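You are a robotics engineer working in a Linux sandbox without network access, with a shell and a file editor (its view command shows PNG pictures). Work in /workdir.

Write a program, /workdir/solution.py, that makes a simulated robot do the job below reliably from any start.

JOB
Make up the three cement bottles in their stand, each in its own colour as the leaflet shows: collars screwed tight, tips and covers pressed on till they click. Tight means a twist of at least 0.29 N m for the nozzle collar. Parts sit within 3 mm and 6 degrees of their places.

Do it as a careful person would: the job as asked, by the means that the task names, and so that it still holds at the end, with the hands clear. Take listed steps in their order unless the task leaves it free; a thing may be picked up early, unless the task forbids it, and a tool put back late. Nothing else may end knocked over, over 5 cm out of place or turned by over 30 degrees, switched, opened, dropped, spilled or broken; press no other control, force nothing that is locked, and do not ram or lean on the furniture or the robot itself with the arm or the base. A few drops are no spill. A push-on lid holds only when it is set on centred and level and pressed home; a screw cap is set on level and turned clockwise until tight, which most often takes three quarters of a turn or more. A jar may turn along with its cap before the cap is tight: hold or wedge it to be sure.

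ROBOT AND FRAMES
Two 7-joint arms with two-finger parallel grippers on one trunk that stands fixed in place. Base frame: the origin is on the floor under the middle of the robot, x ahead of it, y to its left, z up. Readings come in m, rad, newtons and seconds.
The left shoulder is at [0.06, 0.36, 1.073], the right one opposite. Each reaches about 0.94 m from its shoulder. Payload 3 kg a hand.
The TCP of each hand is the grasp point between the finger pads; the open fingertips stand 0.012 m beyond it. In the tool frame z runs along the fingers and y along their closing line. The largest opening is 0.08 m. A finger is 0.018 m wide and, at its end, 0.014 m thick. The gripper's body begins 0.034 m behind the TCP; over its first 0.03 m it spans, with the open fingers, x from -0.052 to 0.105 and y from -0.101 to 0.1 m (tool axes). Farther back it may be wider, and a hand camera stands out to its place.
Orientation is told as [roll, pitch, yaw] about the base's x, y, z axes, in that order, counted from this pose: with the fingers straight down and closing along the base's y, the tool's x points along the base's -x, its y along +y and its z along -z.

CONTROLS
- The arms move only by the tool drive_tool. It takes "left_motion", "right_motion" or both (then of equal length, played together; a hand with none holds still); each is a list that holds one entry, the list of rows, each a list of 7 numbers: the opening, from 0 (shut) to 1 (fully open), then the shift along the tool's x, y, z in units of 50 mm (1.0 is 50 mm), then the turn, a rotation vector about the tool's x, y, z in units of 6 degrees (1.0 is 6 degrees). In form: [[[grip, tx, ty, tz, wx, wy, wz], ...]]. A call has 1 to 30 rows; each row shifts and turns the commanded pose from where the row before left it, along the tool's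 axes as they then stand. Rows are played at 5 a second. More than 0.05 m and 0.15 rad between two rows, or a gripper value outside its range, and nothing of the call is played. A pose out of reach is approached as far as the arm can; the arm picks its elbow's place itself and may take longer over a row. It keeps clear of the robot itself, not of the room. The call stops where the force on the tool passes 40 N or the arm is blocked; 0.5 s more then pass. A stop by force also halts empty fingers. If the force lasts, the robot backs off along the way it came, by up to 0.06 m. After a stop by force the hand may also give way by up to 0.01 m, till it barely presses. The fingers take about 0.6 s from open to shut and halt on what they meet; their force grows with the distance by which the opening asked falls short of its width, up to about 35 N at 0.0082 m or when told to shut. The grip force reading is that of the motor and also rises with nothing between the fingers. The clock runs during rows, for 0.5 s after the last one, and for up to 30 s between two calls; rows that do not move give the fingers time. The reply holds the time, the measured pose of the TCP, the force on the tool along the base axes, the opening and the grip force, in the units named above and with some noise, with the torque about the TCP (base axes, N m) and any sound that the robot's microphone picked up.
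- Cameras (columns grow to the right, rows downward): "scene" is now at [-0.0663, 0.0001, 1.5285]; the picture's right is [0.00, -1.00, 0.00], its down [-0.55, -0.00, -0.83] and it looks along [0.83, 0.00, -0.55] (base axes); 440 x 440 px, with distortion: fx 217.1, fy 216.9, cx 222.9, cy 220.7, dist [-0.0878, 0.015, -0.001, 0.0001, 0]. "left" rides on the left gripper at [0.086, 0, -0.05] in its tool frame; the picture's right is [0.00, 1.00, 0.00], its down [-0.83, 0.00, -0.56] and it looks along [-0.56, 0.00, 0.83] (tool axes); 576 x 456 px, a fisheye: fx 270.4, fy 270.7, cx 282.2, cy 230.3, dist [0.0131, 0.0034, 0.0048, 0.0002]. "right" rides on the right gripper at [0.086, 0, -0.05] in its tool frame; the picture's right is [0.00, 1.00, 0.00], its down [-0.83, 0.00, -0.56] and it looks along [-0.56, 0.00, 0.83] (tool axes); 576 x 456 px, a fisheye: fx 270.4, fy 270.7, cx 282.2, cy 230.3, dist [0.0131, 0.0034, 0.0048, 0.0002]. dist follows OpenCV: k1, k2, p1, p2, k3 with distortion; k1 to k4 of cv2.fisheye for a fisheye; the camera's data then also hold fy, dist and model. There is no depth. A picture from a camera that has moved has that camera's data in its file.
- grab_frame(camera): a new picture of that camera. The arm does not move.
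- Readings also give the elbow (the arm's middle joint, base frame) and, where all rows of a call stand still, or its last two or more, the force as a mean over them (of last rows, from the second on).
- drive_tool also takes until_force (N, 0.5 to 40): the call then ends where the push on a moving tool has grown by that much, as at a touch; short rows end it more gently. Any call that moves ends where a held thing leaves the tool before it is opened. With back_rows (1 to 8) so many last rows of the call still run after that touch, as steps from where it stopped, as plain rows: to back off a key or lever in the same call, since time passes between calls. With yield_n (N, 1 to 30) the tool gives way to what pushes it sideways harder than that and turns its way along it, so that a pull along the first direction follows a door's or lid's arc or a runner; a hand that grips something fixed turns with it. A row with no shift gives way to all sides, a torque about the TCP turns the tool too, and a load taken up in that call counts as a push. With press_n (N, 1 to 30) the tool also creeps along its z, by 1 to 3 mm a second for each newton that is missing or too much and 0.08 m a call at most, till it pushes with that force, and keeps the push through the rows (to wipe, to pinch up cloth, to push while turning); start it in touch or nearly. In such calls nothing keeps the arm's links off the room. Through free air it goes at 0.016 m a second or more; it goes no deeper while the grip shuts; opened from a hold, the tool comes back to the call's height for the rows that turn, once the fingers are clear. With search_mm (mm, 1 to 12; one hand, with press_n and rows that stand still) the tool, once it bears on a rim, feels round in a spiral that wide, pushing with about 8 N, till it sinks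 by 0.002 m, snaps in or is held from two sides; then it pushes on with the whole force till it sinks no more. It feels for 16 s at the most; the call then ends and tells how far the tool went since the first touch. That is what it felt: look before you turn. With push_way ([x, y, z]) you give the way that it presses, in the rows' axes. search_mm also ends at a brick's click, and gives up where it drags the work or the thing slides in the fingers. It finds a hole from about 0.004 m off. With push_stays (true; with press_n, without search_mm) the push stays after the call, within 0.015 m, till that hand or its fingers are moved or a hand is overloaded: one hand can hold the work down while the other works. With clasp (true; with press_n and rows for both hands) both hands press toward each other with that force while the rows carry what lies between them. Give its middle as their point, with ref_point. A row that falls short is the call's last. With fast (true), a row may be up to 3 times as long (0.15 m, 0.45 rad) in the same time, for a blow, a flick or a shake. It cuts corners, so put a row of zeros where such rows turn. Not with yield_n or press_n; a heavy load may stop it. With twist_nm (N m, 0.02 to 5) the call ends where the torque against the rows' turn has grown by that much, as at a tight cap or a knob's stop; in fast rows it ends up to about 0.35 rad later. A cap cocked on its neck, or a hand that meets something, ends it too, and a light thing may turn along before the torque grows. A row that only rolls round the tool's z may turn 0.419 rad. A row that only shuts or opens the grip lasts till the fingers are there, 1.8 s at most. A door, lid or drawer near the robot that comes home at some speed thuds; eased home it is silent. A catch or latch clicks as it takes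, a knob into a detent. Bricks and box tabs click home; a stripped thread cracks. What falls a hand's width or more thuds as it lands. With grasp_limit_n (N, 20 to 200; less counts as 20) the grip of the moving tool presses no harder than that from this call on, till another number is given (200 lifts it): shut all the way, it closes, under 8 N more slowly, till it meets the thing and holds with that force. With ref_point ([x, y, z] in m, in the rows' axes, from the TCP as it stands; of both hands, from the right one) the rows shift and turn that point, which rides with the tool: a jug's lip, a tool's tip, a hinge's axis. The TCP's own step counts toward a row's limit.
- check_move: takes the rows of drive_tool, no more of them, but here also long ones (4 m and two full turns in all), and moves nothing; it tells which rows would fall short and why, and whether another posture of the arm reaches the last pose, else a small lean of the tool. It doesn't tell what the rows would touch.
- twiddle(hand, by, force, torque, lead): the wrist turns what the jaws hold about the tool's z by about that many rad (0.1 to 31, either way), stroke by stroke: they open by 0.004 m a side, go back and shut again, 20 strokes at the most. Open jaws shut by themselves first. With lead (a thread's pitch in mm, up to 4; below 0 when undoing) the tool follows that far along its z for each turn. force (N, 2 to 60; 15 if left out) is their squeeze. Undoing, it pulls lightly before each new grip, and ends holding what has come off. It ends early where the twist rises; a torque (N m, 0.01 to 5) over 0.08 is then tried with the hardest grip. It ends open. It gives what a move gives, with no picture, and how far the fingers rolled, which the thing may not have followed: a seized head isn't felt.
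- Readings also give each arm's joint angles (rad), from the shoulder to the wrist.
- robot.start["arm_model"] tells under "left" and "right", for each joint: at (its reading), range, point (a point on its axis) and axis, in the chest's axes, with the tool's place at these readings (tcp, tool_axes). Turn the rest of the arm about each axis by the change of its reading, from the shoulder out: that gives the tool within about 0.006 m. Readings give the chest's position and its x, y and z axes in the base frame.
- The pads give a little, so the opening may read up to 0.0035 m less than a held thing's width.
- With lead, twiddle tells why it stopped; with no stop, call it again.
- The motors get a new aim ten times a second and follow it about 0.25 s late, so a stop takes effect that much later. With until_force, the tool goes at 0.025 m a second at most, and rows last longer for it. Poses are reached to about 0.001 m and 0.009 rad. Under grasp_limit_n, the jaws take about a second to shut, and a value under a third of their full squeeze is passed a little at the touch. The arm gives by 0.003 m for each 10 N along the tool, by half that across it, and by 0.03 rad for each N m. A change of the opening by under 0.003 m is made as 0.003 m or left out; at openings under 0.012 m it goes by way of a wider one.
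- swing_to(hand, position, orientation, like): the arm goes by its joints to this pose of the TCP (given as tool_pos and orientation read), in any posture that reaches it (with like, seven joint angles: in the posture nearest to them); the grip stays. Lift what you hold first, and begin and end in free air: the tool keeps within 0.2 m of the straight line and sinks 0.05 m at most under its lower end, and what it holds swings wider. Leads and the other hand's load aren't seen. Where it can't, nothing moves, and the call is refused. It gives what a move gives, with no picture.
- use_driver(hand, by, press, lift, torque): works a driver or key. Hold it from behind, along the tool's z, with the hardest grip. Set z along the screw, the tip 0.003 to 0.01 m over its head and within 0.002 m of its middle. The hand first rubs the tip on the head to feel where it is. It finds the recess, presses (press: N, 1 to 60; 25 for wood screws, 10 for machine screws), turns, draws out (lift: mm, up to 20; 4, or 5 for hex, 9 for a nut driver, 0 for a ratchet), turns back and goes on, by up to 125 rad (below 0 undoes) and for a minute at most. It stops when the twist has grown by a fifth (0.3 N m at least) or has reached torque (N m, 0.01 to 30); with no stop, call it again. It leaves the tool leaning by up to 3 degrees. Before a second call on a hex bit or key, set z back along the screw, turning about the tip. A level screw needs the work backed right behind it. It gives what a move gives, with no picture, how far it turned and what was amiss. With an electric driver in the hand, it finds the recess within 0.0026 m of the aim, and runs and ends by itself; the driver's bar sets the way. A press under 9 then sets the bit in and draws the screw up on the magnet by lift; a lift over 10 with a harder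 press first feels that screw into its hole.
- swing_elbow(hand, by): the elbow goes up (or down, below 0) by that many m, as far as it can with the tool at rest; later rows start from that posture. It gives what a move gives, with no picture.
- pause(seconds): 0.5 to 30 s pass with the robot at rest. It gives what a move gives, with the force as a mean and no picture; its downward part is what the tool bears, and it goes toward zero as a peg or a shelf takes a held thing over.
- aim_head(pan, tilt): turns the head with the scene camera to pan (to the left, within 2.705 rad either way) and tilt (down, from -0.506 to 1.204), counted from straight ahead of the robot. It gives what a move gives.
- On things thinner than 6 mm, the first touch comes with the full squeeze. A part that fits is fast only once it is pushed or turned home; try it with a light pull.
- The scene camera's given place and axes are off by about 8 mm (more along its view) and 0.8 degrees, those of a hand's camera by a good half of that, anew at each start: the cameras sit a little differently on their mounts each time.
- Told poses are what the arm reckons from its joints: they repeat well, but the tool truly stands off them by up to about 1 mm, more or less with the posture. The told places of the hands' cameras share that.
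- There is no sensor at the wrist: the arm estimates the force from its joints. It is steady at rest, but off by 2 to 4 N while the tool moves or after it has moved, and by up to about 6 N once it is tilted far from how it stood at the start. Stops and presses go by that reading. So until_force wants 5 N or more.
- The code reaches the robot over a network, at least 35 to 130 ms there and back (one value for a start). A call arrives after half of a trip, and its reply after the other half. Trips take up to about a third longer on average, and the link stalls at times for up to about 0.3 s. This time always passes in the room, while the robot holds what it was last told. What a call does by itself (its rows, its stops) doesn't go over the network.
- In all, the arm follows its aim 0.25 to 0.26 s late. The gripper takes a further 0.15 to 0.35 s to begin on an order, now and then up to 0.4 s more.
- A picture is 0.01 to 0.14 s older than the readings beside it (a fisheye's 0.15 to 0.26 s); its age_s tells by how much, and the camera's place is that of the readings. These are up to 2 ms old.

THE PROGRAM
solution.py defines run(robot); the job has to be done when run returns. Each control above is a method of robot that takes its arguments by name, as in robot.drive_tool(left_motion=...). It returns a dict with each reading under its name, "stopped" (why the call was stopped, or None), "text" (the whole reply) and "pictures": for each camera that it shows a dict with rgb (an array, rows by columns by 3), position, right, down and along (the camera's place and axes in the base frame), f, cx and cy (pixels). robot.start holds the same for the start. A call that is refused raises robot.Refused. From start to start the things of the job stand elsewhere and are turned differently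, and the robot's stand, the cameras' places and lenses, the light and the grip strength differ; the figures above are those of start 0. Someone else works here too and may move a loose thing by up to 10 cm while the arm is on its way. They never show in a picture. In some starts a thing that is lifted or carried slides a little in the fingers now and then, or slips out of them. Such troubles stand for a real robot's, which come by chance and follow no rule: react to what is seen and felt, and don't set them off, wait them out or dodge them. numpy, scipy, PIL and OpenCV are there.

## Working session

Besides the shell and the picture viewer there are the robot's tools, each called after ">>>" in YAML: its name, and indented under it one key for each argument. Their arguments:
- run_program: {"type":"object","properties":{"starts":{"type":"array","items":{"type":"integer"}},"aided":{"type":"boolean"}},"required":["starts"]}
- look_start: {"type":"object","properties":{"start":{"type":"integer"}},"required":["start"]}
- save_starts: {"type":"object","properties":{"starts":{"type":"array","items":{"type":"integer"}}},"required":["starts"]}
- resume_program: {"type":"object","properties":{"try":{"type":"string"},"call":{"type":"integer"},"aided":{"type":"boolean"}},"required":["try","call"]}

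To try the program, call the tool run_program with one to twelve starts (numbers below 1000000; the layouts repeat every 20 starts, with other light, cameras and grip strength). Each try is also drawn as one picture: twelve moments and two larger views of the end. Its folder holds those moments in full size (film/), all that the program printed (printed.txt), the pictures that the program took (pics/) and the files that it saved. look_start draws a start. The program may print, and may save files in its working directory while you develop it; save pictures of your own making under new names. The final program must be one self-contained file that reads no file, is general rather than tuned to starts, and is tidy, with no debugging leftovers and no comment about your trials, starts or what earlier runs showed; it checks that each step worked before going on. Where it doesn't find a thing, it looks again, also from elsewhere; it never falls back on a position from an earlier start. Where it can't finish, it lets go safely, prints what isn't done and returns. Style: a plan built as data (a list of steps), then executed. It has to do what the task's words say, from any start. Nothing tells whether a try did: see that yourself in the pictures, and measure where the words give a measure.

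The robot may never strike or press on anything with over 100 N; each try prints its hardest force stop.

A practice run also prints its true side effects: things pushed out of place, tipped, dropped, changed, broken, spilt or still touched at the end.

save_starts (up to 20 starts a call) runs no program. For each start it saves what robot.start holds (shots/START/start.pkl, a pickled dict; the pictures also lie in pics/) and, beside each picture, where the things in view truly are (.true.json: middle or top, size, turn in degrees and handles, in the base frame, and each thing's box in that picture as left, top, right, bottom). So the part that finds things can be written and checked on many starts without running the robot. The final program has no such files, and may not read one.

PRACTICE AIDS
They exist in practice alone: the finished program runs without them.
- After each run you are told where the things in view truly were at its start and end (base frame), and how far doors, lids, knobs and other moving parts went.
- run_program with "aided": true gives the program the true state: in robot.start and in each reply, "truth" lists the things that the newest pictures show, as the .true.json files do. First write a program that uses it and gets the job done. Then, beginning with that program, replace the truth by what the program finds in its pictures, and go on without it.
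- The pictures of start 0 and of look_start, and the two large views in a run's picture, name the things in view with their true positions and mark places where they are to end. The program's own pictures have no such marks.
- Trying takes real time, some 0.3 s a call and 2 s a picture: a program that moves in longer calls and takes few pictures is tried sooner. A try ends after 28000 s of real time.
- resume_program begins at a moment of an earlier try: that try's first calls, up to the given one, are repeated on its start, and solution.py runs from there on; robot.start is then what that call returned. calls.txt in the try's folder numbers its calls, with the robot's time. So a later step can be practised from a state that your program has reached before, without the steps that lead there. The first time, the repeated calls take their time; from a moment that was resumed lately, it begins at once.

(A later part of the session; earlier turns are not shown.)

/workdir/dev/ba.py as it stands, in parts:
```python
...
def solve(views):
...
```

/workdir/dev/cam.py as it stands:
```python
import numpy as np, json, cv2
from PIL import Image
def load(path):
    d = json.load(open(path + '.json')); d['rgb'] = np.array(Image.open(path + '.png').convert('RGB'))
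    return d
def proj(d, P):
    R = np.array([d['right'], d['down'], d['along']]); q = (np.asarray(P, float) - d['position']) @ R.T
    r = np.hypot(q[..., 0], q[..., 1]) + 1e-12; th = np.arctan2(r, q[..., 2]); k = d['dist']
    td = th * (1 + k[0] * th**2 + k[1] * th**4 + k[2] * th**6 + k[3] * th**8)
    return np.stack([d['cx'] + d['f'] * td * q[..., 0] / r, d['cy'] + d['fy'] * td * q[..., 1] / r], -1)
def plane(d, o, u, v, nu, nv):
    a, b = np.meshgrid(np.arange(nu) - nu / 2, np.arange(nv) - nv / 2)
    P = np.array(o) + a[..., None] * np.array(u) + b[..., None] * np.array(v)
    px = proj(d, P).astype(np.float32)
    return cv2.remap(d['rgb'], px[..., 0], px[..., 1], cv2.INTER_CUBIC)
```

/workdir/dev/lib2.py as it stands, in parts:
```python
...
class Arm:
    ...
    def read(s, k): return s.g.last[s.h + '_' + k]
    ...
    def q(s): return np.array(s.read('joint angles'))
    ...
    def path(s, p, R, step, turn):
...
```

```bash
cd /workdir; cat > dev/pad1.py <<'E'
import numpy as np, pickle, cv2
from scipy.spatial.transform import Rotation as Rot
from PIL import Image
BA = pickle.load(open('dev/ba.pkl', 'rb'))
a = np.arctan2(0.5617, 0.8273)
N = np.array([[0, -np.cos(a), -np.sin(a)], [1, 0, 0], [0, -np.sin(a), np.cos(a)]]); P0 = np.array([0.086, 0, -0.0504])
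def proj(d, q):
    r = np.hypot(q[..., 0], q[..., 1]) + 1e-12; th = np.arctan2(r, q[..., 2]); k = d['dist']
    td = th * (1 + k[0] * th**2 + k[1] * th**4 + k[2] * th**6 + k[3] * th**8)
    return np.stack([d['cx'] + d['f'] * td * q[..., 0] / r, d['cy'] + d['fy'] * td * q[..., 1] / r], -1)
rows = []
for plane in ('x+', 'z-', 'yin'):
  row = []
  for w in (0.08, 0.04):
    acc = []
    for s in range(4):
        V = pickle.load(open(f'runs/025_start{s}/cal.pkl', 'rb'))
        for h in ('left', 'right'):
            x = BA[s, h]; C = N @ Rot.from_rotvec(x[3:]).as_matrix(); c = P0 + N @ x[:3]
            for v in V:
                if v['hand'] != h or abs(v['w'] - w) > 0.005: continue
                for sg in (-1, 1):
                    u, t = np.meshgrid(np.arange(400) * 1e-4, np.arange(400) * 1e-4)
                    if plane == 'x+': P = np.stack([0.009 + 0 * u, sg * (w / 2 - 0.02 + u), 0.02 - t], -1)
                    if plane == 'z-': P = np.stack([0.02 - t, sg * (w / 2 - 0.02 + u), -0.004 + 0 * u], -1)
                    if plane == 'yin': P = np.stack([-0.02 + u, sg * (w / 2 + 0 * u), 0.02 - t], -1)
                    px = proj(v['pic'], (P - c) @ C).astype(np.float32)
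                    g = cv2.remap(v['pic']['rgb'].mean(2).astype(np.float32), px[..., 0], px[..., 1], cv2.INTER_CUBIC)
                    acc.append(np.log(g.clip(5) ))
    m = np.mean(acc, 0); m = (m - m.min()) / (m.max() - m.min()) * 255
    im = np.dstack([m] * 3).astype(np.uint8).copy()
    for k in range(0, 400, 50): im[k, ::4] = (255, 0, 0); im[::4, k] = (255, 0, 0)
    row.append(im)
  rows.append(np.vstack(row))
Image.fromarray(np.hstack(rows)).resize((1800, 1200), Image.BICUBIC).save('/tmp/m.png')
E
python3 dev/pad1.py
```

```text
(no output)
```

View /tmp/m.png

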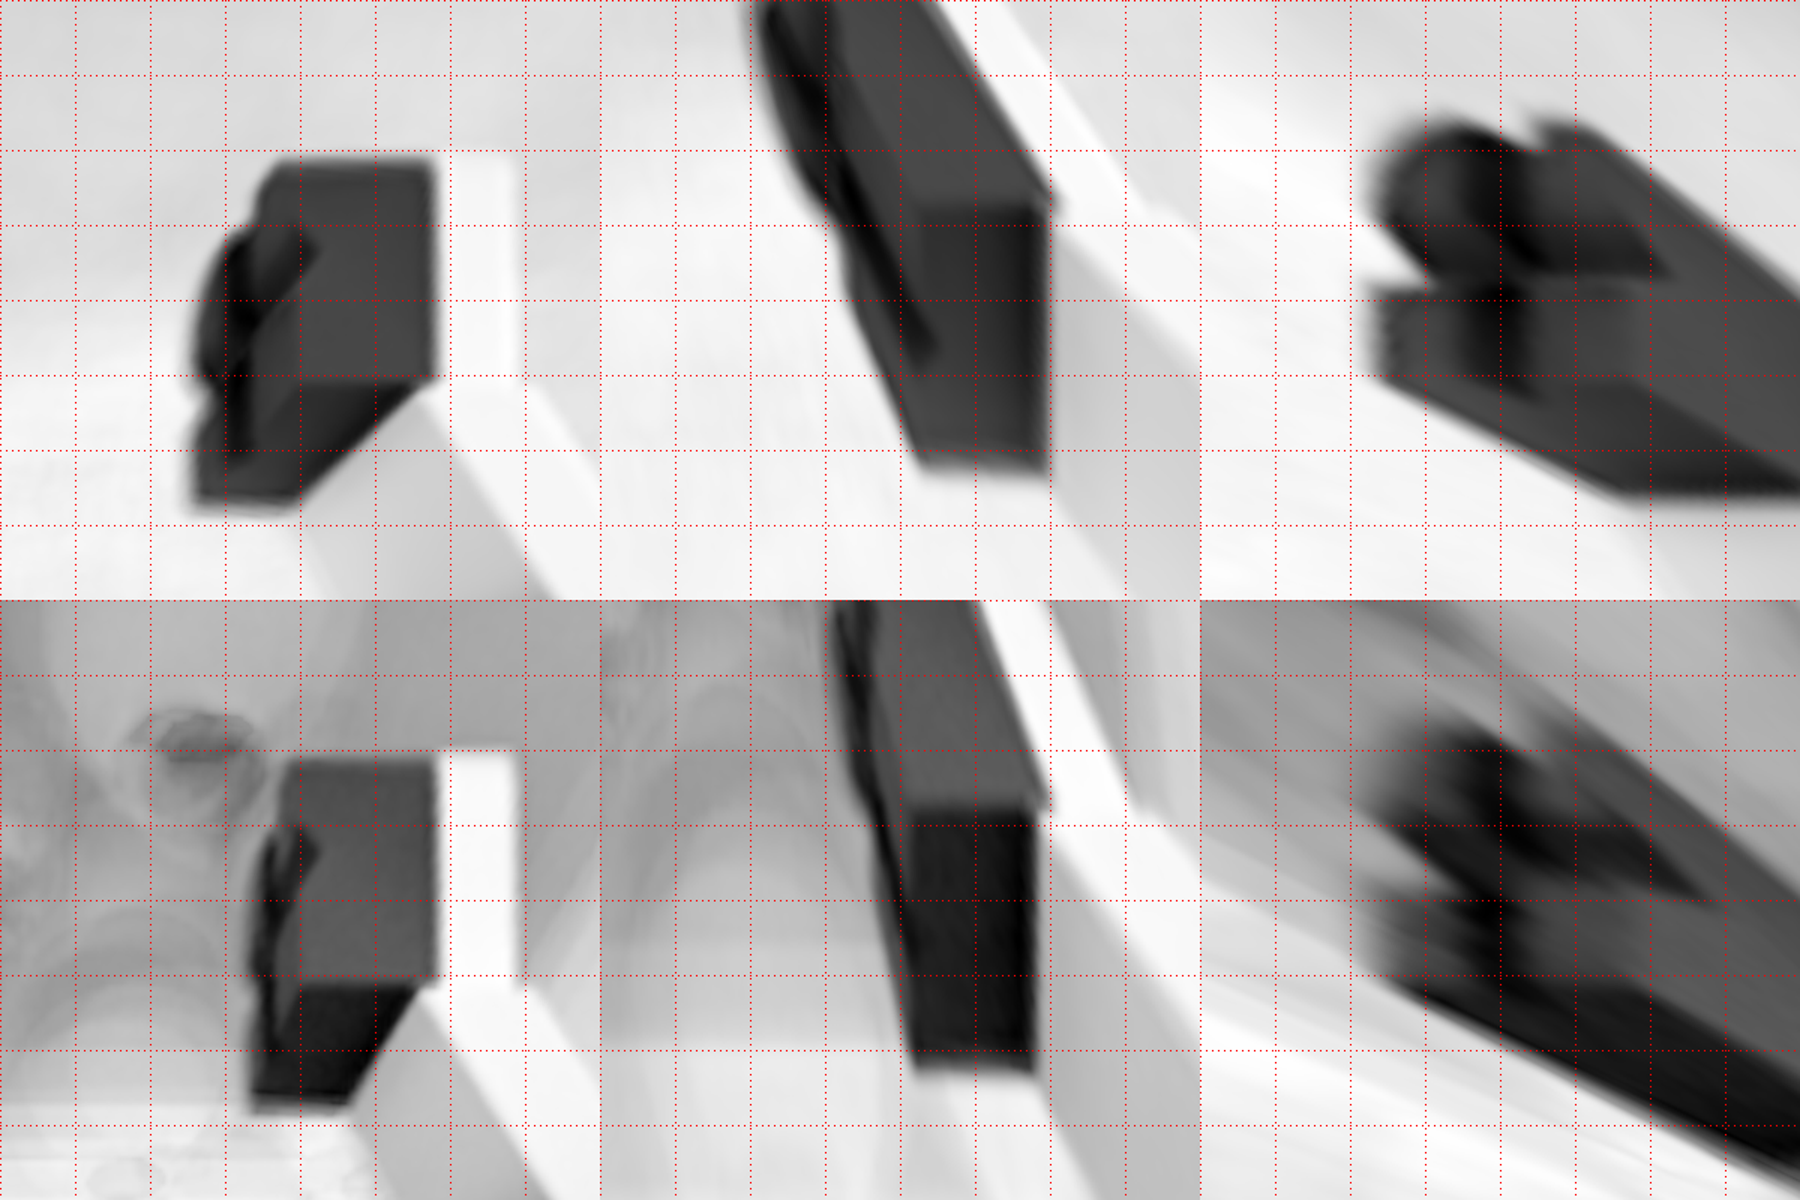

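```bash
cd /workdir; ls runs/024_start0/pics/*.png | tr '\n' ' '; python3 - <<'E'
import glob
from PIL import Image
fs=sorted(glob.glob('/workdir/runs/024_start0/pics/*.png'))
sel=[fs[i] for i in (0,2,3,4,15,16,19,25)]
W=Image.new('RGB',(1600,1200))
for i,f in enumerate(sel):
    W.paste(Image.open(f).convert('RGB').crop((182,130,382,430)).rotate(180).resize((400,600),Image.BICUBIC),((i%4)*400,(i//4)*600))
W.save('/tmp/m.png'); print(sel)
E
```

```text
runs/024_start0/pics/468_right.png runs/024_start0/pics/477_right.png runs/024_start0/pics/479_right.png runs/024_start0/pics/482_right.png runs/024_start0/pics/484_right.png runs/024_start0/pics/495_right.png runs/024_start0/pics/504_right.png runs/024_start0/pics/509_right.png runs/024_start0/pics/517_right.png runs/024_start0/pics/526_right.png runs/024_start0/pics/535_right.png runs/024_start0/pics/547_right.png runs/024_start0/pics/555_right.png runs/024_start0/pics/568_right.png runs/024_start0/pics/576_right.png runs/024_start0/pics/581_right.png runs/024_start0/pics/590_right.png runs/024_start0/pics/592_right.png runs/024_start0/pics/595_right.png runs/024_start0/pics/597_right.png runs/024_start0/pics/601_right.png runs/024_start0/pics/608_right.png runs/024_start0/pics/615_right.png runs/024_start0/pics/624_right.png runs/024_start0/pics/635_right.png runs/024_start0/pics/642_right.png runs/024_start0/pics/646_right.png runs/024_start0/pics/660_right.png runs/024_start0/pics/662_right.png runs/024_start0/pics/665_right.png runs/024_start0/pics/667_right.png runs/024_start0/pics/678_right.png runs/024_start0/pics/686_right.png runs/024_start0/pics/699_right.png runs/024_start0/pics/707_right.png runs/024_start0/pics/719_right.png runs/024_start0/pics/727_right.png runs/024_start0/pics/739_right.png runs/024_start0/pics/747_right.png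 runs/024_start0/pics/759_right.png runs/024_start0/pics/767_right.png runs/024_start0/pics/772_right.png ['/workdir/runs/024_start0/pics/468_right.png', '/workdir/runs/024_start0/pics/479_right.png', '/workdir/runs/024_start0/pics/482_right.png', '/workdir/runs/024_start0/pics/484_right.png', '/workdir/runs/024_start0/pics/581_right.png', '/workdir/runs/024_start0/pics/590_right.png', '/workdir/runs/024_start0/pics/597_right.png', '/workdir/runs/024_start0/pics/642_right.png']
```

View /tmp/m.png

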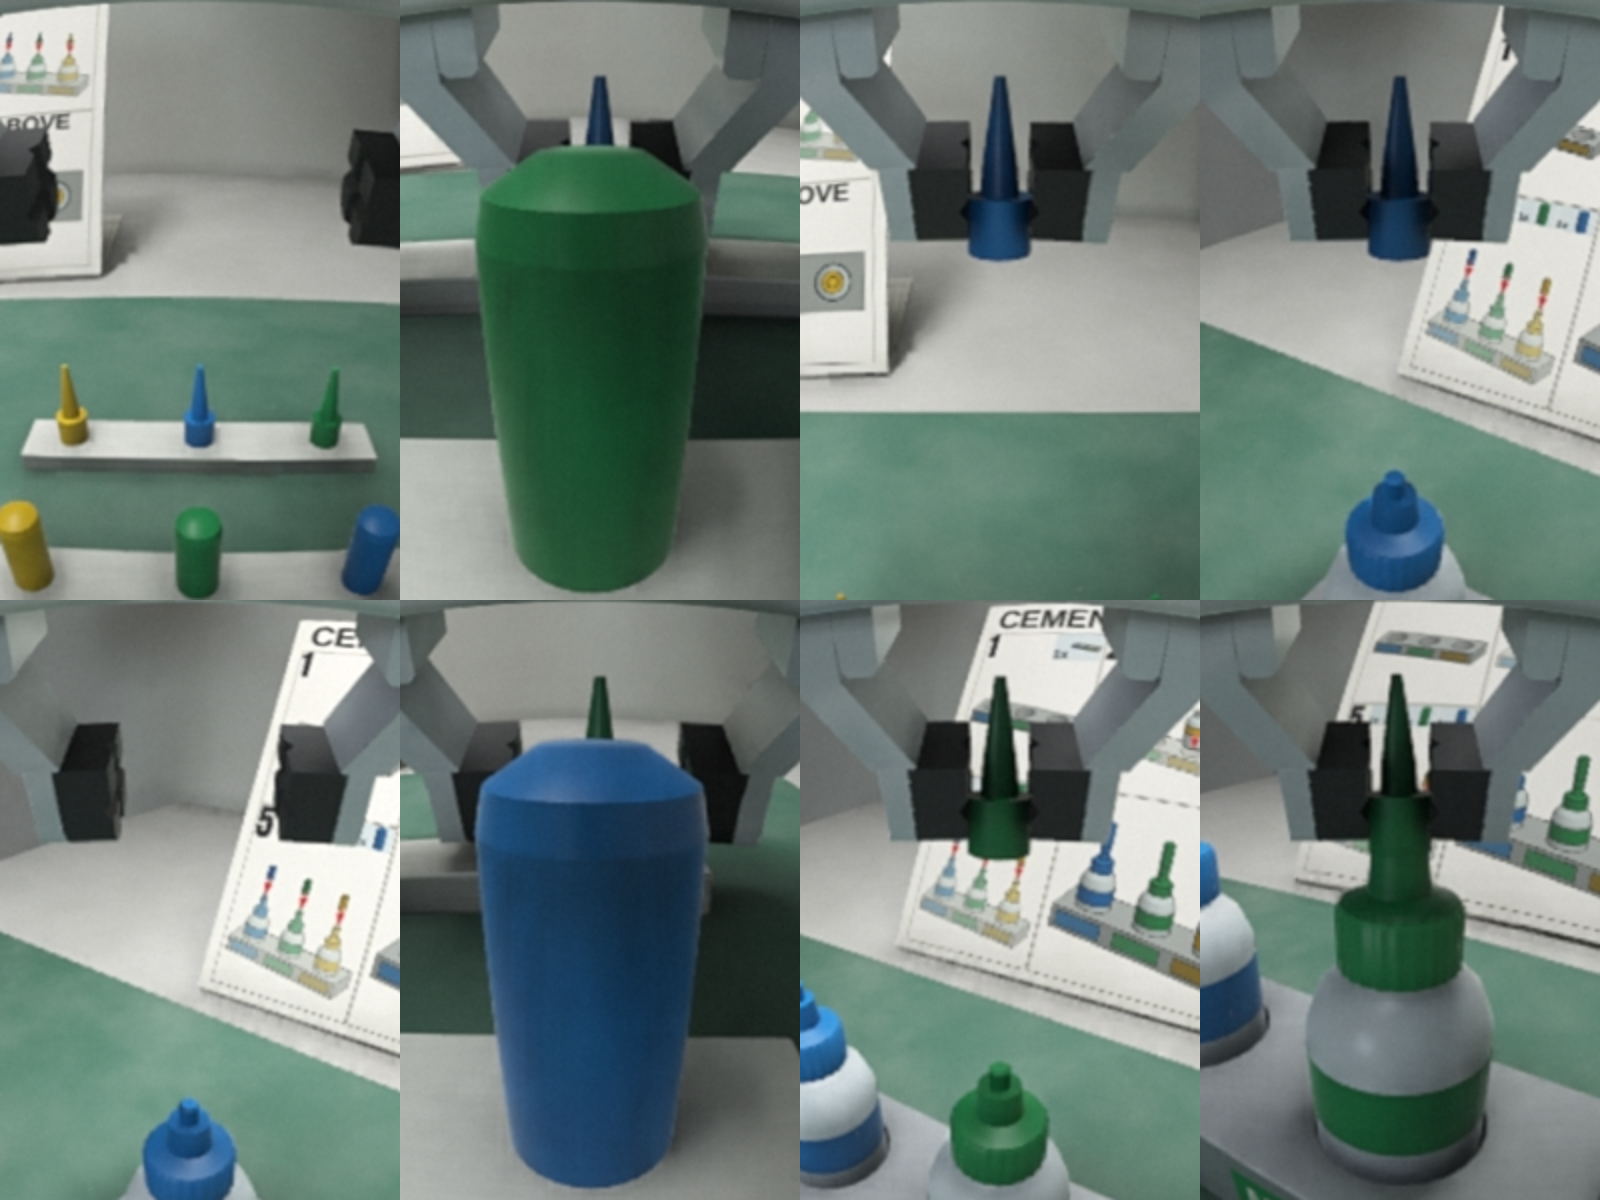

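```bash
cd /workdir; python3 - <<'E'
import pickle, numpy as np, cv2, json, glob
np.set_printoptions(suppress=True, precision=2, linewidth=220)
import sys; sys.path.insert(0,'dev')
from cam import load, proj
# colour statistics from the calibration runs and start pictures
def chroma(rgb):
    l=np.log(cv2.GaussianBlur(rgb.astype(np.float32),(0,0),0.6)+6)
    return np.stack([l[...,0]-l[...,1], l[...,2]-l[...,1]],-1), l.mean(2)
P={'blue':(0.83,-0.305,0.740),'green':(0.83,-0.185,0.740),'yellow':(0.83,-0.245,0.740),'board':(0.63,-0.2,0.728),'board2':(0.79,-0.12,0.728),'table':(0.565,-0.2,0.72)}
for s in range(20):
    st=pickle.load(open(f'shots/{s}/start.pkl','rb'))
    d=st['pictures']['right']; c,l=chroma(d['rgb'])
    valid=d['rgb'].min(2)>40; valid&=d['rgb'].max(2)<245
    w=np.median(c[valid],0)
    for _ in range(3): w=np.median(c[valid&(np.linalg.norm(c-w,axis=2)<0.12)],0)
    out=[]
    for k,p in P.items():
        u,v=proj(d,p).round().astype(int)
        patch=(c[v-7:v+8,u-7:u+8]-w).reshape(-1,2)
        if k in('blue','green','yellow'):
            m=np.linalg.norm(patch,axis=1); o=np.argsort(-m)[:50]; out.append(np.median(patch[o],0))
        else: out.append(np.median(patch,0))
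    print(s,w,*out, int(np.median(d['rgb'][valid])))
E
```

```text
0 [-0.02 -0.04] [-0.86  0.45] [-0.91 -0.44] [ 0.16 -1.12] [-0.26 -0.07] [-0.29 -0.08] [0.02 0.02] 120
1 [ 0.02 -0.09] [-0.91  0.48] [-0.91 -0.45] [ 0.18 -1.26] [-0.26 -0.08] [-0.31 -0.08] [0.01 0.02] 135
2 [-0.   -0.05] [-0.94  0.44] [-0.98 -0.49] [ 0.21 -1.41] [-0.25 -0.09] [-0.32 -0.08] [0.01 0.  ] 125
3 [ 0.01 -0.07] [-0.96  0.49] [-1.02 -0.5 ] [ 0.17 -1.36] [-0.25 -0.08] [-0.3 -0.1] [0.01 0.02] 130
4 [ 0.02 -0.07] [-0.82  0.41] [-0.89 -0.43] [ 0.11 -1.02] [-0.28 -0.07] [-0.3  -0.08] [-0.    0.03] 130
5 [ 0.04 -0.07] [-0.91  0.48] [-1.   -0.48] [ 0.17 -1.29] [-0.27 -0.07] [-0.31 -0.09] [0.   0.02] 118
6 [-0.02 -0.08] [-0.95  0.47] [-1.01 -0.47] [ 0.16 -1.22] [-0.26 -0.07] [-0.32 -0.08] [0.   0.03] 115
7 [ 0.02 -0.05] [-0.95  0.46] [-0.94 -0.46] [ 0.16 -1.22] [-0.25 -0.07] [-0.3  -0.09] [0.01 0.02] 130
8 [ 0.04 -0.13] [-1.04  0.49] [-1.02 -0.52] [ 0.18 -1.45] [-0.25 -0.08] [-0.31 -0.09] [0.   0.03] 98
9 [ 0.15 -0.19] [-0.91  0.46] [-1.  -0.5] [ 0.16 -1.42] [-0.28 -0.08] [-0.31 -0.1 ] [-0.    0.03] 126
10 [ 0.03 -0.03] [-0.88  0.47] [-0.92 -0.43] [ 0.16 -1.16] [-0.24 -0.07] [-0.3  -0.08] [0.01 0.02] 109
11 [ 0.02 -0.05] [-0.9   0.45] [-0.95 -0.45] [ 0.11 -1.15] [-0.22 -0.07] [-0.27 -0.08] [-0.02  0.05] 174
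12 [ 0.04 -0.11] [-0.74  0.44] [-0.85 -0.42] [ 0.15 -1.11] [-0.25 -0.08] [-0.3 -0.1] [0.01 0.02] 106
13 [-0.01 -0.01] [-0.91  0.46] [-0.94 -0.45] [ 0.15 -1.16] [-0.21 -0.06] [-0.27 -0.08] [0.01 0.01] 168
14 [ 0.  -0.1] [-0.95  0.46] [-0.99 -0.5 ] [ 0.21 -1.43] [-0.26 -0.1 ] [-0.31 -0.09] [0.02 0.  ] 107
15 [-0.01 -0.05] [-0.86  0.44] [-0.91 -0.43] [ 0.15 -1.07] [-0.26 -0.07] [-0.31 -0.09] [0.   0.02] 115
16 [-0.03 -0.01] [-0.94  0.48] [-0.95 -0.44] [ 0.16 -1.18] [-0.27 -0.07] [-0.32 -0.09] [0.   0.02] 136
17 [ 0.04 -0.07] [-0.99  0.5 ] [-1.04 -0.51] [ 0.18 -1.46] [-0.25 -0.08] [-0.29 -0.1 ] [0.01 0.01] 131
18 [-0.03 -0.05] [-0.94  0.47] [-1.03 -0.46] [ 0.16 -1.27] [-0.26 -0.05] [-0.31 -0.07] [0.   0.03] 130
19 [-0.02 -0.05] [-0.93  0.47] [-1.01 -0.47] [ 0.16 -1.28] [-0.27 -0.08] [-0.32 -0.09] [0.   0.02] 147
```

```bash
mkdir -p /workdir/src; cd /workdir; cat > src/a_head.py <<'E'
import cv2
import numpy as np
from scipy.spatial.transform import Rotation

MM = 0.001
UP = np.array([0.0, 0.0, 1.0])
FINGERS_DOWN = np.diag([-1.0, 1.0, -1.0])


def turn(vector):
    return Rotation.from_rotvec(vector).as_matrix()


def turn_of(matrix):
    return Rotation.from_matrix(matrix).as_rotvec()


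def unit(vectors):
    return vectors / (np.linalg.norm(vectors, axis=-1, keepdims=True) + 1e-12)


E
cat > src/b_vision.py <<'E'
# ---------------------------------------------------------------- shapes

COLOURS = {'blue': (-0.92, 0.46), 'green': (-0.97, -0.47), 'yellow': (0.16, -1.25)}  # log(R/G), log(B/G)


def along(corners, spacing):
    """Points spread over a chain of straight lines, and the lines' directions there."""
    points, ways = [], []
    for a, b in zip(corners[:-1], corners[1:]):
        count = max(1, int(np.linalg.norm(b - a) / spacing))
        points.append(a + (b - a) * ((np.arange(count) + 0.5) / count)[:, None])
        ways.append(np.tile(unit(b - a), (count, 1)))
    return np.vstack(points), np.vstack(ways)


def circle(radius, height, spacing):
    """Points round a level circle, and the outward directions there."""
    count = int(2 * np.pi * radius / spacing) + 1
    angle = np.arange(count) * 2 * np.pi / count
    outward = np.c_[np.cos(angle), np.sin(angle), np.zeros(count)]
    return outward * radius + height * UP, outward


def across(points, ways, outward, eye):
    """Directions that cross an edge squarely as the eye sees it, pointing outward."""
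    normals = unit(np.cross(ways, points - eye))
    return normals * np.where(np.sum(normals * outward, 1) < 0, -1.0, 1.0)[:, None]


class Lathe:
    """A round part: (height, radius) pairs in mm from its foot up, and the heights that are coloured."""

    def __init__(self, profile, band=None):
        self.heights, self.radii = np.array(profile, float).T * MM
        self.height, self.radius = self.heights[-1], self.radii.max()
        self.band = None if band is None else np.array(band) * MM
        self.spacing = self.radius / 10

    def holds(self, points, margin):
        height = points[..., 2]
        within = np.hypot(points[..., 0], points[..., 1]) < np.interp(height, self.heights, self.radii) + margin
        return within & (height > -margin) & (height < self.height + margin)

    def outline(self, eye):
        """Edge points as seen from the eye, the directions across them, and which bound the colour."""
        far, bearing = np.hypot(*eye[:2]), np.arctan2(eye[1], eye[0])
        pieces = []
        for height, radius in zip(self.heights, self.radii):
            points, outward = circle(radius, height, self.spacing)
            pieces.append((points, np.cross(UP, outward), outward))
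        for h0, h1, r0, r1 in zip(self.heights[:-1], self.heights[1:], self.radii[:-1], self.radii[1:]):
            cosine = (r0 + (r1 - r0) / (h1 - h0) * (eye[2] - h0)) / far
            for angle in bearing + np.array([-1, 1]) * np.arccos(cosine) if abs(cosine) < 1 else ():
                outward = np.array([np.cos(angle), np.sin(angle), 0.0])
                points, ways = along([outward * r0 + h0 * UP, outward * r1 + h1 * UP], self.spacing)
                pieces.append((points, ways, np.tile(outward, (len(points), 1))))
        points, ways, outward = (np.vstack(column) for column in zip(*pieces))
        normals = across(points, ways, outward, eye)
        depths = np.linspace(-1, 1, 161)[:, None] ** 3 * np.hypot(self.height, 2 * self.radius)
        sights = depths * unit(points - eye)[:, None]
        hit = [self.holds((points + side * normals * 0.15 * MM)[:, None] + sights, 0).any(1) for side in (1, -1)]
        keep = hit[0] != hit[1]
        points, normals = points[keep], np.where(hit[0][:, None], -normals, normals)[keep]
        if self.band is None:
            return points, normals, np.ones(len(points), bool)
        coloured = (points[:, 2] > self.band[0]) & (points[:, 2] < self.band[1])
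        for height, side in zip(self.band, (-UP, UP)):
            ring, outward = circle(self.radius, height, self.spacing)
            front = np.sum(unit(eye - ring) * outward, 1) > 0.2
            points = np.vstack([points, ring[front]])
            normals = np.vstack([normals, across(ring, np.cross(UP, outward), side, eye)[front]])
            coloured = np.r_[coloured, np.ones(front.sum(), bool)]
        return points, normals, coloured


class StandShape:
    """The stand, with its origin in the middle of its top, x to the back and y along the pockets."""
    HALF = np.array([34.0, 112.0]) * MM
    HEIGHT, POCKET, PITCH, DEPTH = 28 * MM, 21.75 * MM, 75 * MM, 22 * MM

    def __init__(self, empty_pockets):
        self.empty_pockets = empty_pockets

    def outline(self, eye):
        corners = np.c_[self.HALF * [(1, 1), (1, -1), (-1, -1), (-1, 1), (1, 1)], np.zeros(5)]
        points, ways = along(corners, 4 * MM)
        pieces = [(points, ways, np.cross(UP, ways))]
        for place in self.empty_pockets:
            rim, outward = circle(self.POCKET, 0.0, 2 * MM)
            pieces.append((rim + [0, place * self.PITCH, 0], np.cross(UP, outward), -outward))
        points, ways, outward = (np.vstack(column) for column in zip(*pieces))
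        return points, across(points, ways, outward, eye), np.zeros(len(points), bool)


class PadShape:
    """The black pads of the open fingers as their own hand's camera sees them, in the tool frame."""
    CHAINS = ([(6, -1.0, 11.2), (6, 9.0, 11.2)], [(9, 9.1, 8.0), (9, 9.1, -5.0)], [(8, 8.2, -5.7), (-8, 8.2, -5.7)],
              [(-9, 7.5, -5.7), (-9, 0.5, -5.7)], [(-9, 0, -5.0), (-9, 0, 0.0)], [(-9, 0, 7.0), (-6, 0, 11.0), (-3, 0, 12.0)])

    def outline(self, eye):
        pieces = []
        for side in (-1, 1):
            flip, middle = np.array([1, side, 1]), np.array([0, 44, 3]) * MM
            for chain in self.CHAINS:
                points, ways = along((np.array(chain) + [0, 40, 0]) * MM * flip, 0.7 * MM)
                pieces.append((points, across(points, ways, points - middle * flip, eye)))
        points, normals = (np.vstack(column) for column in zip(*pieces))
        return points, normals, np.ones(len(points), bool)


# ---------------------------------------------------------------- seeing

class View:
    """One picture of a hand's fisheye camera, and where it was taken from."""

    def __init__(self, picture, origin, axes):
        self.origin, self.axes = origin, axes
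        self.focus = np.array([picture['f'], picture['fy']])
        self.centre = np.array([picture['cx'], picture['cy']])
        self.dist = np.array(picture['dist'])
        self.rgb = cv2.GaussianBlur(picture['rgb'].astype(np.float32), (0, 0), 0.6)
        logs = np.log(self.rgb + 6)
        chroma = logs[..., [0, 2]] - logs[..., 1:2]
        usable = chroma[::3, ::3][((self.rgb.min(2) > 40) & (self.rgb.max(2) < 245))[::3, ::3]]
        white = np.array([0.02, -0.07])
        for spread in (0.22, 0.15, 0.12):
            white = np.median(usable[np.linalg.norm(usable - white, axis=1) < spread], 0)
        self.paint = {}
        for name, tint in COLOURS.items():
            share = (chroma - white) @ tint / np.dot(tint, tint)
            stray = np.abs((chroma - white) @ [tint[1], -tint[0]]) / np.dot(tint, tint)
            self.paint[name] = (np.clip(4 * share - 1.7, 0, 1) * np.clip(3 - 6 * stray / share.clip(0.1), 0, 1)).astype(np.float32)
        self.paint['black'] = np.clip(2.5 - self.rgb.mean(2) / 40, 0, 1)

    def stretch(self, angle):
        return 1 + sum(k * angle ** (2 * n + 2) for n, k in enumerate(self.dist))

    def project(self, points):
        local = (points - self.origin) @ self.axes
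        aside = np.hypot(local[..., 0], local[..., 1]) + 1e-12
        angle = np.arctan2(aside, local[..., 2])
        return self.centre + self.focus * local[..., :2] * (angle * self.stretch(angle) / aside)[..., None]

    def ray(self, pixel):
        offset = (pixel - self.centre) / self.focus
        angle = bent = np.linalg.norm(offset) + 1e-12
        for _ in range(5):
            angle = bent / self.stretch(angle)
        return self.axes @ np.r_[np.sin(angle) * offset / bent, np.cos(angle)]

    def at_height(self, pixel, height):
        ray = self.ray(pixel)
        return self.origin + ray * (height - self.origin[2]) / min(ray[2], -1e-3)

    @staticmethod
    def sample(image, pixels):
        return cv2.remap(image, pixels.astype(np.float32), None, cv2.INTER_LINEAR, borderMode=cv2.BORDER_REPLICATE)

    def lines(self, points, normals):
        """Pixels of edge points, the directions across them in the picture, and metres per pixel that way."""
        pixels = self.project(points)
        step = (self.project(points + normals * 0.1 * MM) - pixels) / (0.1 * MM)
        return pixels, unit(step), 1 / np.linalg.norm(step, axis=1)

    def rough_offsets(self, points, normals, coloured, colour, reach):
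        """How far each edge point is off along its normal when the outline slides as a whole, in m."""
        pixels, ways, scale = self.lines(points, normals)
        limit = int(np.clip(reach / np.median(scale), 2, 40))
        shifts = np.mgrid[-limit:limit + 1, -limit:limit + 1].reshape(2, -1).T
        spots, step = pixels[:, None] + shifts, 1.5 * ways[:, None]
        change = self.sample(self.rgb, spots - step) - self.sample(self.rgb, spots + step)
        score = np.minimum(np.linalg.norm(change, axis=2) / 80, 0.5)
        if coloured.any():
            paint = self.paint[colour]
            score[coloured] = (self.sample(paint, spots - step) - self.sample(paint, spots + step))[coloured]
        best = shifts[np.argmax(score.mean(0) - 0.03 * np.sum(shifts ** 2, 1) / limit ** 2)]
        return ways @ best * scale, scale, np.ones(len(points))

    def edge_offsets(self, points, normals, coloured, colour, reach):
        """How far the nearest fitting edge lies from each point along its normal, in m, and how clear it is."""
        pixels, ways, scale = self.lines(points, normals)
        steps = np.arange(-reach - 1.5, reach + 1.6, 0.5)
        spots = pixels[:, None] + steps[:, None] * ways[:, None]
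        sideways = (ways @ [[0, 1], [-1, 0]])[:, None]
        tones = sum(self.sample(self.rgb, spots + side * sideways) for side in (-1, 0, 1)) / 3
        slope = np.linalg.norm(tones[:, 2:] - tones[:, :-2], axis=2)[:, 1:-1]
        score = slope[:, 1:-1] * (slope[:, 1:-1] >= np.maximum(slope[:, 2:], slope[:, :-2]))
        if coloured.any():
            paint = self.sample(self.paint[colour], spots)
            score[coloured] *= np.clip(2 * (paint[:, :-6] - paint[:, 6:]), 0, 1)[coloured]
        best = np.argmax(np.sqrt(score) * (1 - 0.6 * (steps[3:-3] / reach) ** 2), axis=1)
        rows = np.arange(len(points))
        before, peak, after = (slope[rows, best + k] for k in range(3))
        fine = np.clip((before - after) / (4 * np.minimum(before - 2 * peak + after, -1e-6)), -0.25, 0.25)
        shown = (np.abs(pixels - self.centre) < np.array(self.rgb.shape[1::-1]) / 2 - 8).all(1)
        return (steps[3:-3][best] + fine) * scale, scale, np.clip(score[rows, best] / 6 - 0.4, 0, 1) * shown


def fit(views, shape, colour, place, axes, doubt, frame=np.eye(3), reach=10 * MM):
    """Move a shape till its outline lies on the edges in the views.

    doubt tells how far the given pose may be off: three shifts and three turns along the frame's axes.
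    Returns the place, the axes and the share of the outline that lies on edges.
    """
    state, stiffness = np.zeros(7), np.diag(1 / np.r_[doubt, 0.4] ** 2)
    for search, tolerance in ((None, 1e3), (None, 1e3), (4, 2), (3, 1.2), (2, 0.8), (2, 0.6), (2, 0.6)):
        now, lean = place + frame @ state[:3], turn(frame @ state[3:6]) @ axes
        rows, misses, weights = [], [], []
        for view in views:
            points, normals, coloured = shape.outline((view.origin - now) @ lean)
            levers, normals = points @ lean.T, normals @ lean.T
            if search is None:
                offsets, scale, clear = view.rough_offsets(now + levers, normals, coloured, colour, reach)
            else:
                offsets, scale, clear = view.edge_offsets(now + levers, normals, coloured, colour, search)
            slopes = np.c_[normals @ frame, np.cross(levers, normals) @ frame] / scale[:, None]
            rows.append(np.c_[slopes, np.ones(len(points))] * (np.arange(7) < (7 if search else 3)))
            misses.append(offsets / scale - state[6])
            weights.append(clear)
        rows, misses, weights = np.vstack(rows), np.concatenate(misses), np.concatenate(weights)
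        step = np.zeros(7)
        for _ in range(4):
            trust = weights / (1 + ((misses - rows @ step) / tolerance) ** 2) ** 2
            step = np.linalg.solve(rows.T * trust @ rows + stiffness, rows.T * trust @ misses - stiffness @ state)
        state += step
        reach = 2 * MM
    matched = np.mean((np.abs(misses - rows @ step) < 0.8) & (weights > 0.3))
    return place + frame @ state[:3], turn(frame @ state[3:6]) @ axes, matched


E
cat > dev/vt.py <<'E'
import pickle, numpy as np, cv2, time
from PIL import Image
np.set_printoptions(suppress=True, precision=2, linewidth=220)
exec(open('/workdir/src/a_head.py').read() + open('/workdir/src/b_vision.py').read())
BA = pickle.load(open('/workdir/dev/ba.pkl', 'rb'))
_a = np.arctan2(0.5617, 0.8273)
NOM = np.array([[0, -np.cos(_a), -np.sin(_a)], [1, 0, 0], [0, -np.sin(_a), np.cos(_a)]]); P0 = np.array([0.086, 0, -0.0504])
def ba_mount(s, h):
    x = BA[s, h]; return P0 + NOM @ x[:3], NOM @ turn(x[3:])
def draw(view, shape, place, axes, zoom=4, pad=12, size=None):
    P, N, c = shape.outline((view.origin - place) @ axes)
    px = view.project(place + P @ axes.T)
    lo = np.maximum(px.min(0) - pad, 0).astype(int); hi = (px.max(0) + pad).astype(int)
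    im = view.rgb[lo[1]:hi[1], lo[0]:hi[0]].astype(np.uint8)
    if im.size == 0: return np.zeros((10, 10, 3), np.uint8)
    if size: zoom = size / max(im.shape[:2])
    im = cv2.resize(im, None, fx=zoom, fy=zoom, interpolation=cv2.INTER_CUBIC)
    for (u, v), k in zip((px - lo + 0.5) * zoom - 0.5, c): cv2.circle(im, (int(u * 16), int(v * 16)), 14, (255, 0, 0) if k else (255, 0, 255), -1, cv2.LINE_AA, 4)
    return im
def sheet(ims, cols, out='/tmp/m.png'):
    w = max(i.shape[1] for i in ims); h = max(i.shape[0] for i in ims)
    W = np.zeros((h * ((len(ims) + cols - 1) // cols), w * cols, 3), np.uint8)
    for k, i in enumerate(ims): W[k // cols * h:k // cols * h + i.shape[0], k % cols * w:k % cols * w + i.shape[1]] = i
    Image.fromarray(W).save(out)
E
cat > /tmp/t.py <<'E'
exec(open('/workdir/dev/vt.py').read())
ims=[]
for s,h in ((0,'left'),(1,'right'),(2,'right')):
    V=[v for v in pickle.load(open(f'/workdir/runs/025_start{s}/cal.pkl','rb')) if v['hand']==h and v['w']>0.07]
    o,A=ba_mount(s,h); ims.append(draw(View(V[1]['pic'],o,A),PadShape(),np.zeros(3),np.eye(3),zoom=5))
sheet(ims,1)
E
python3 /tmp/t.py
```

```text
(no output)
```

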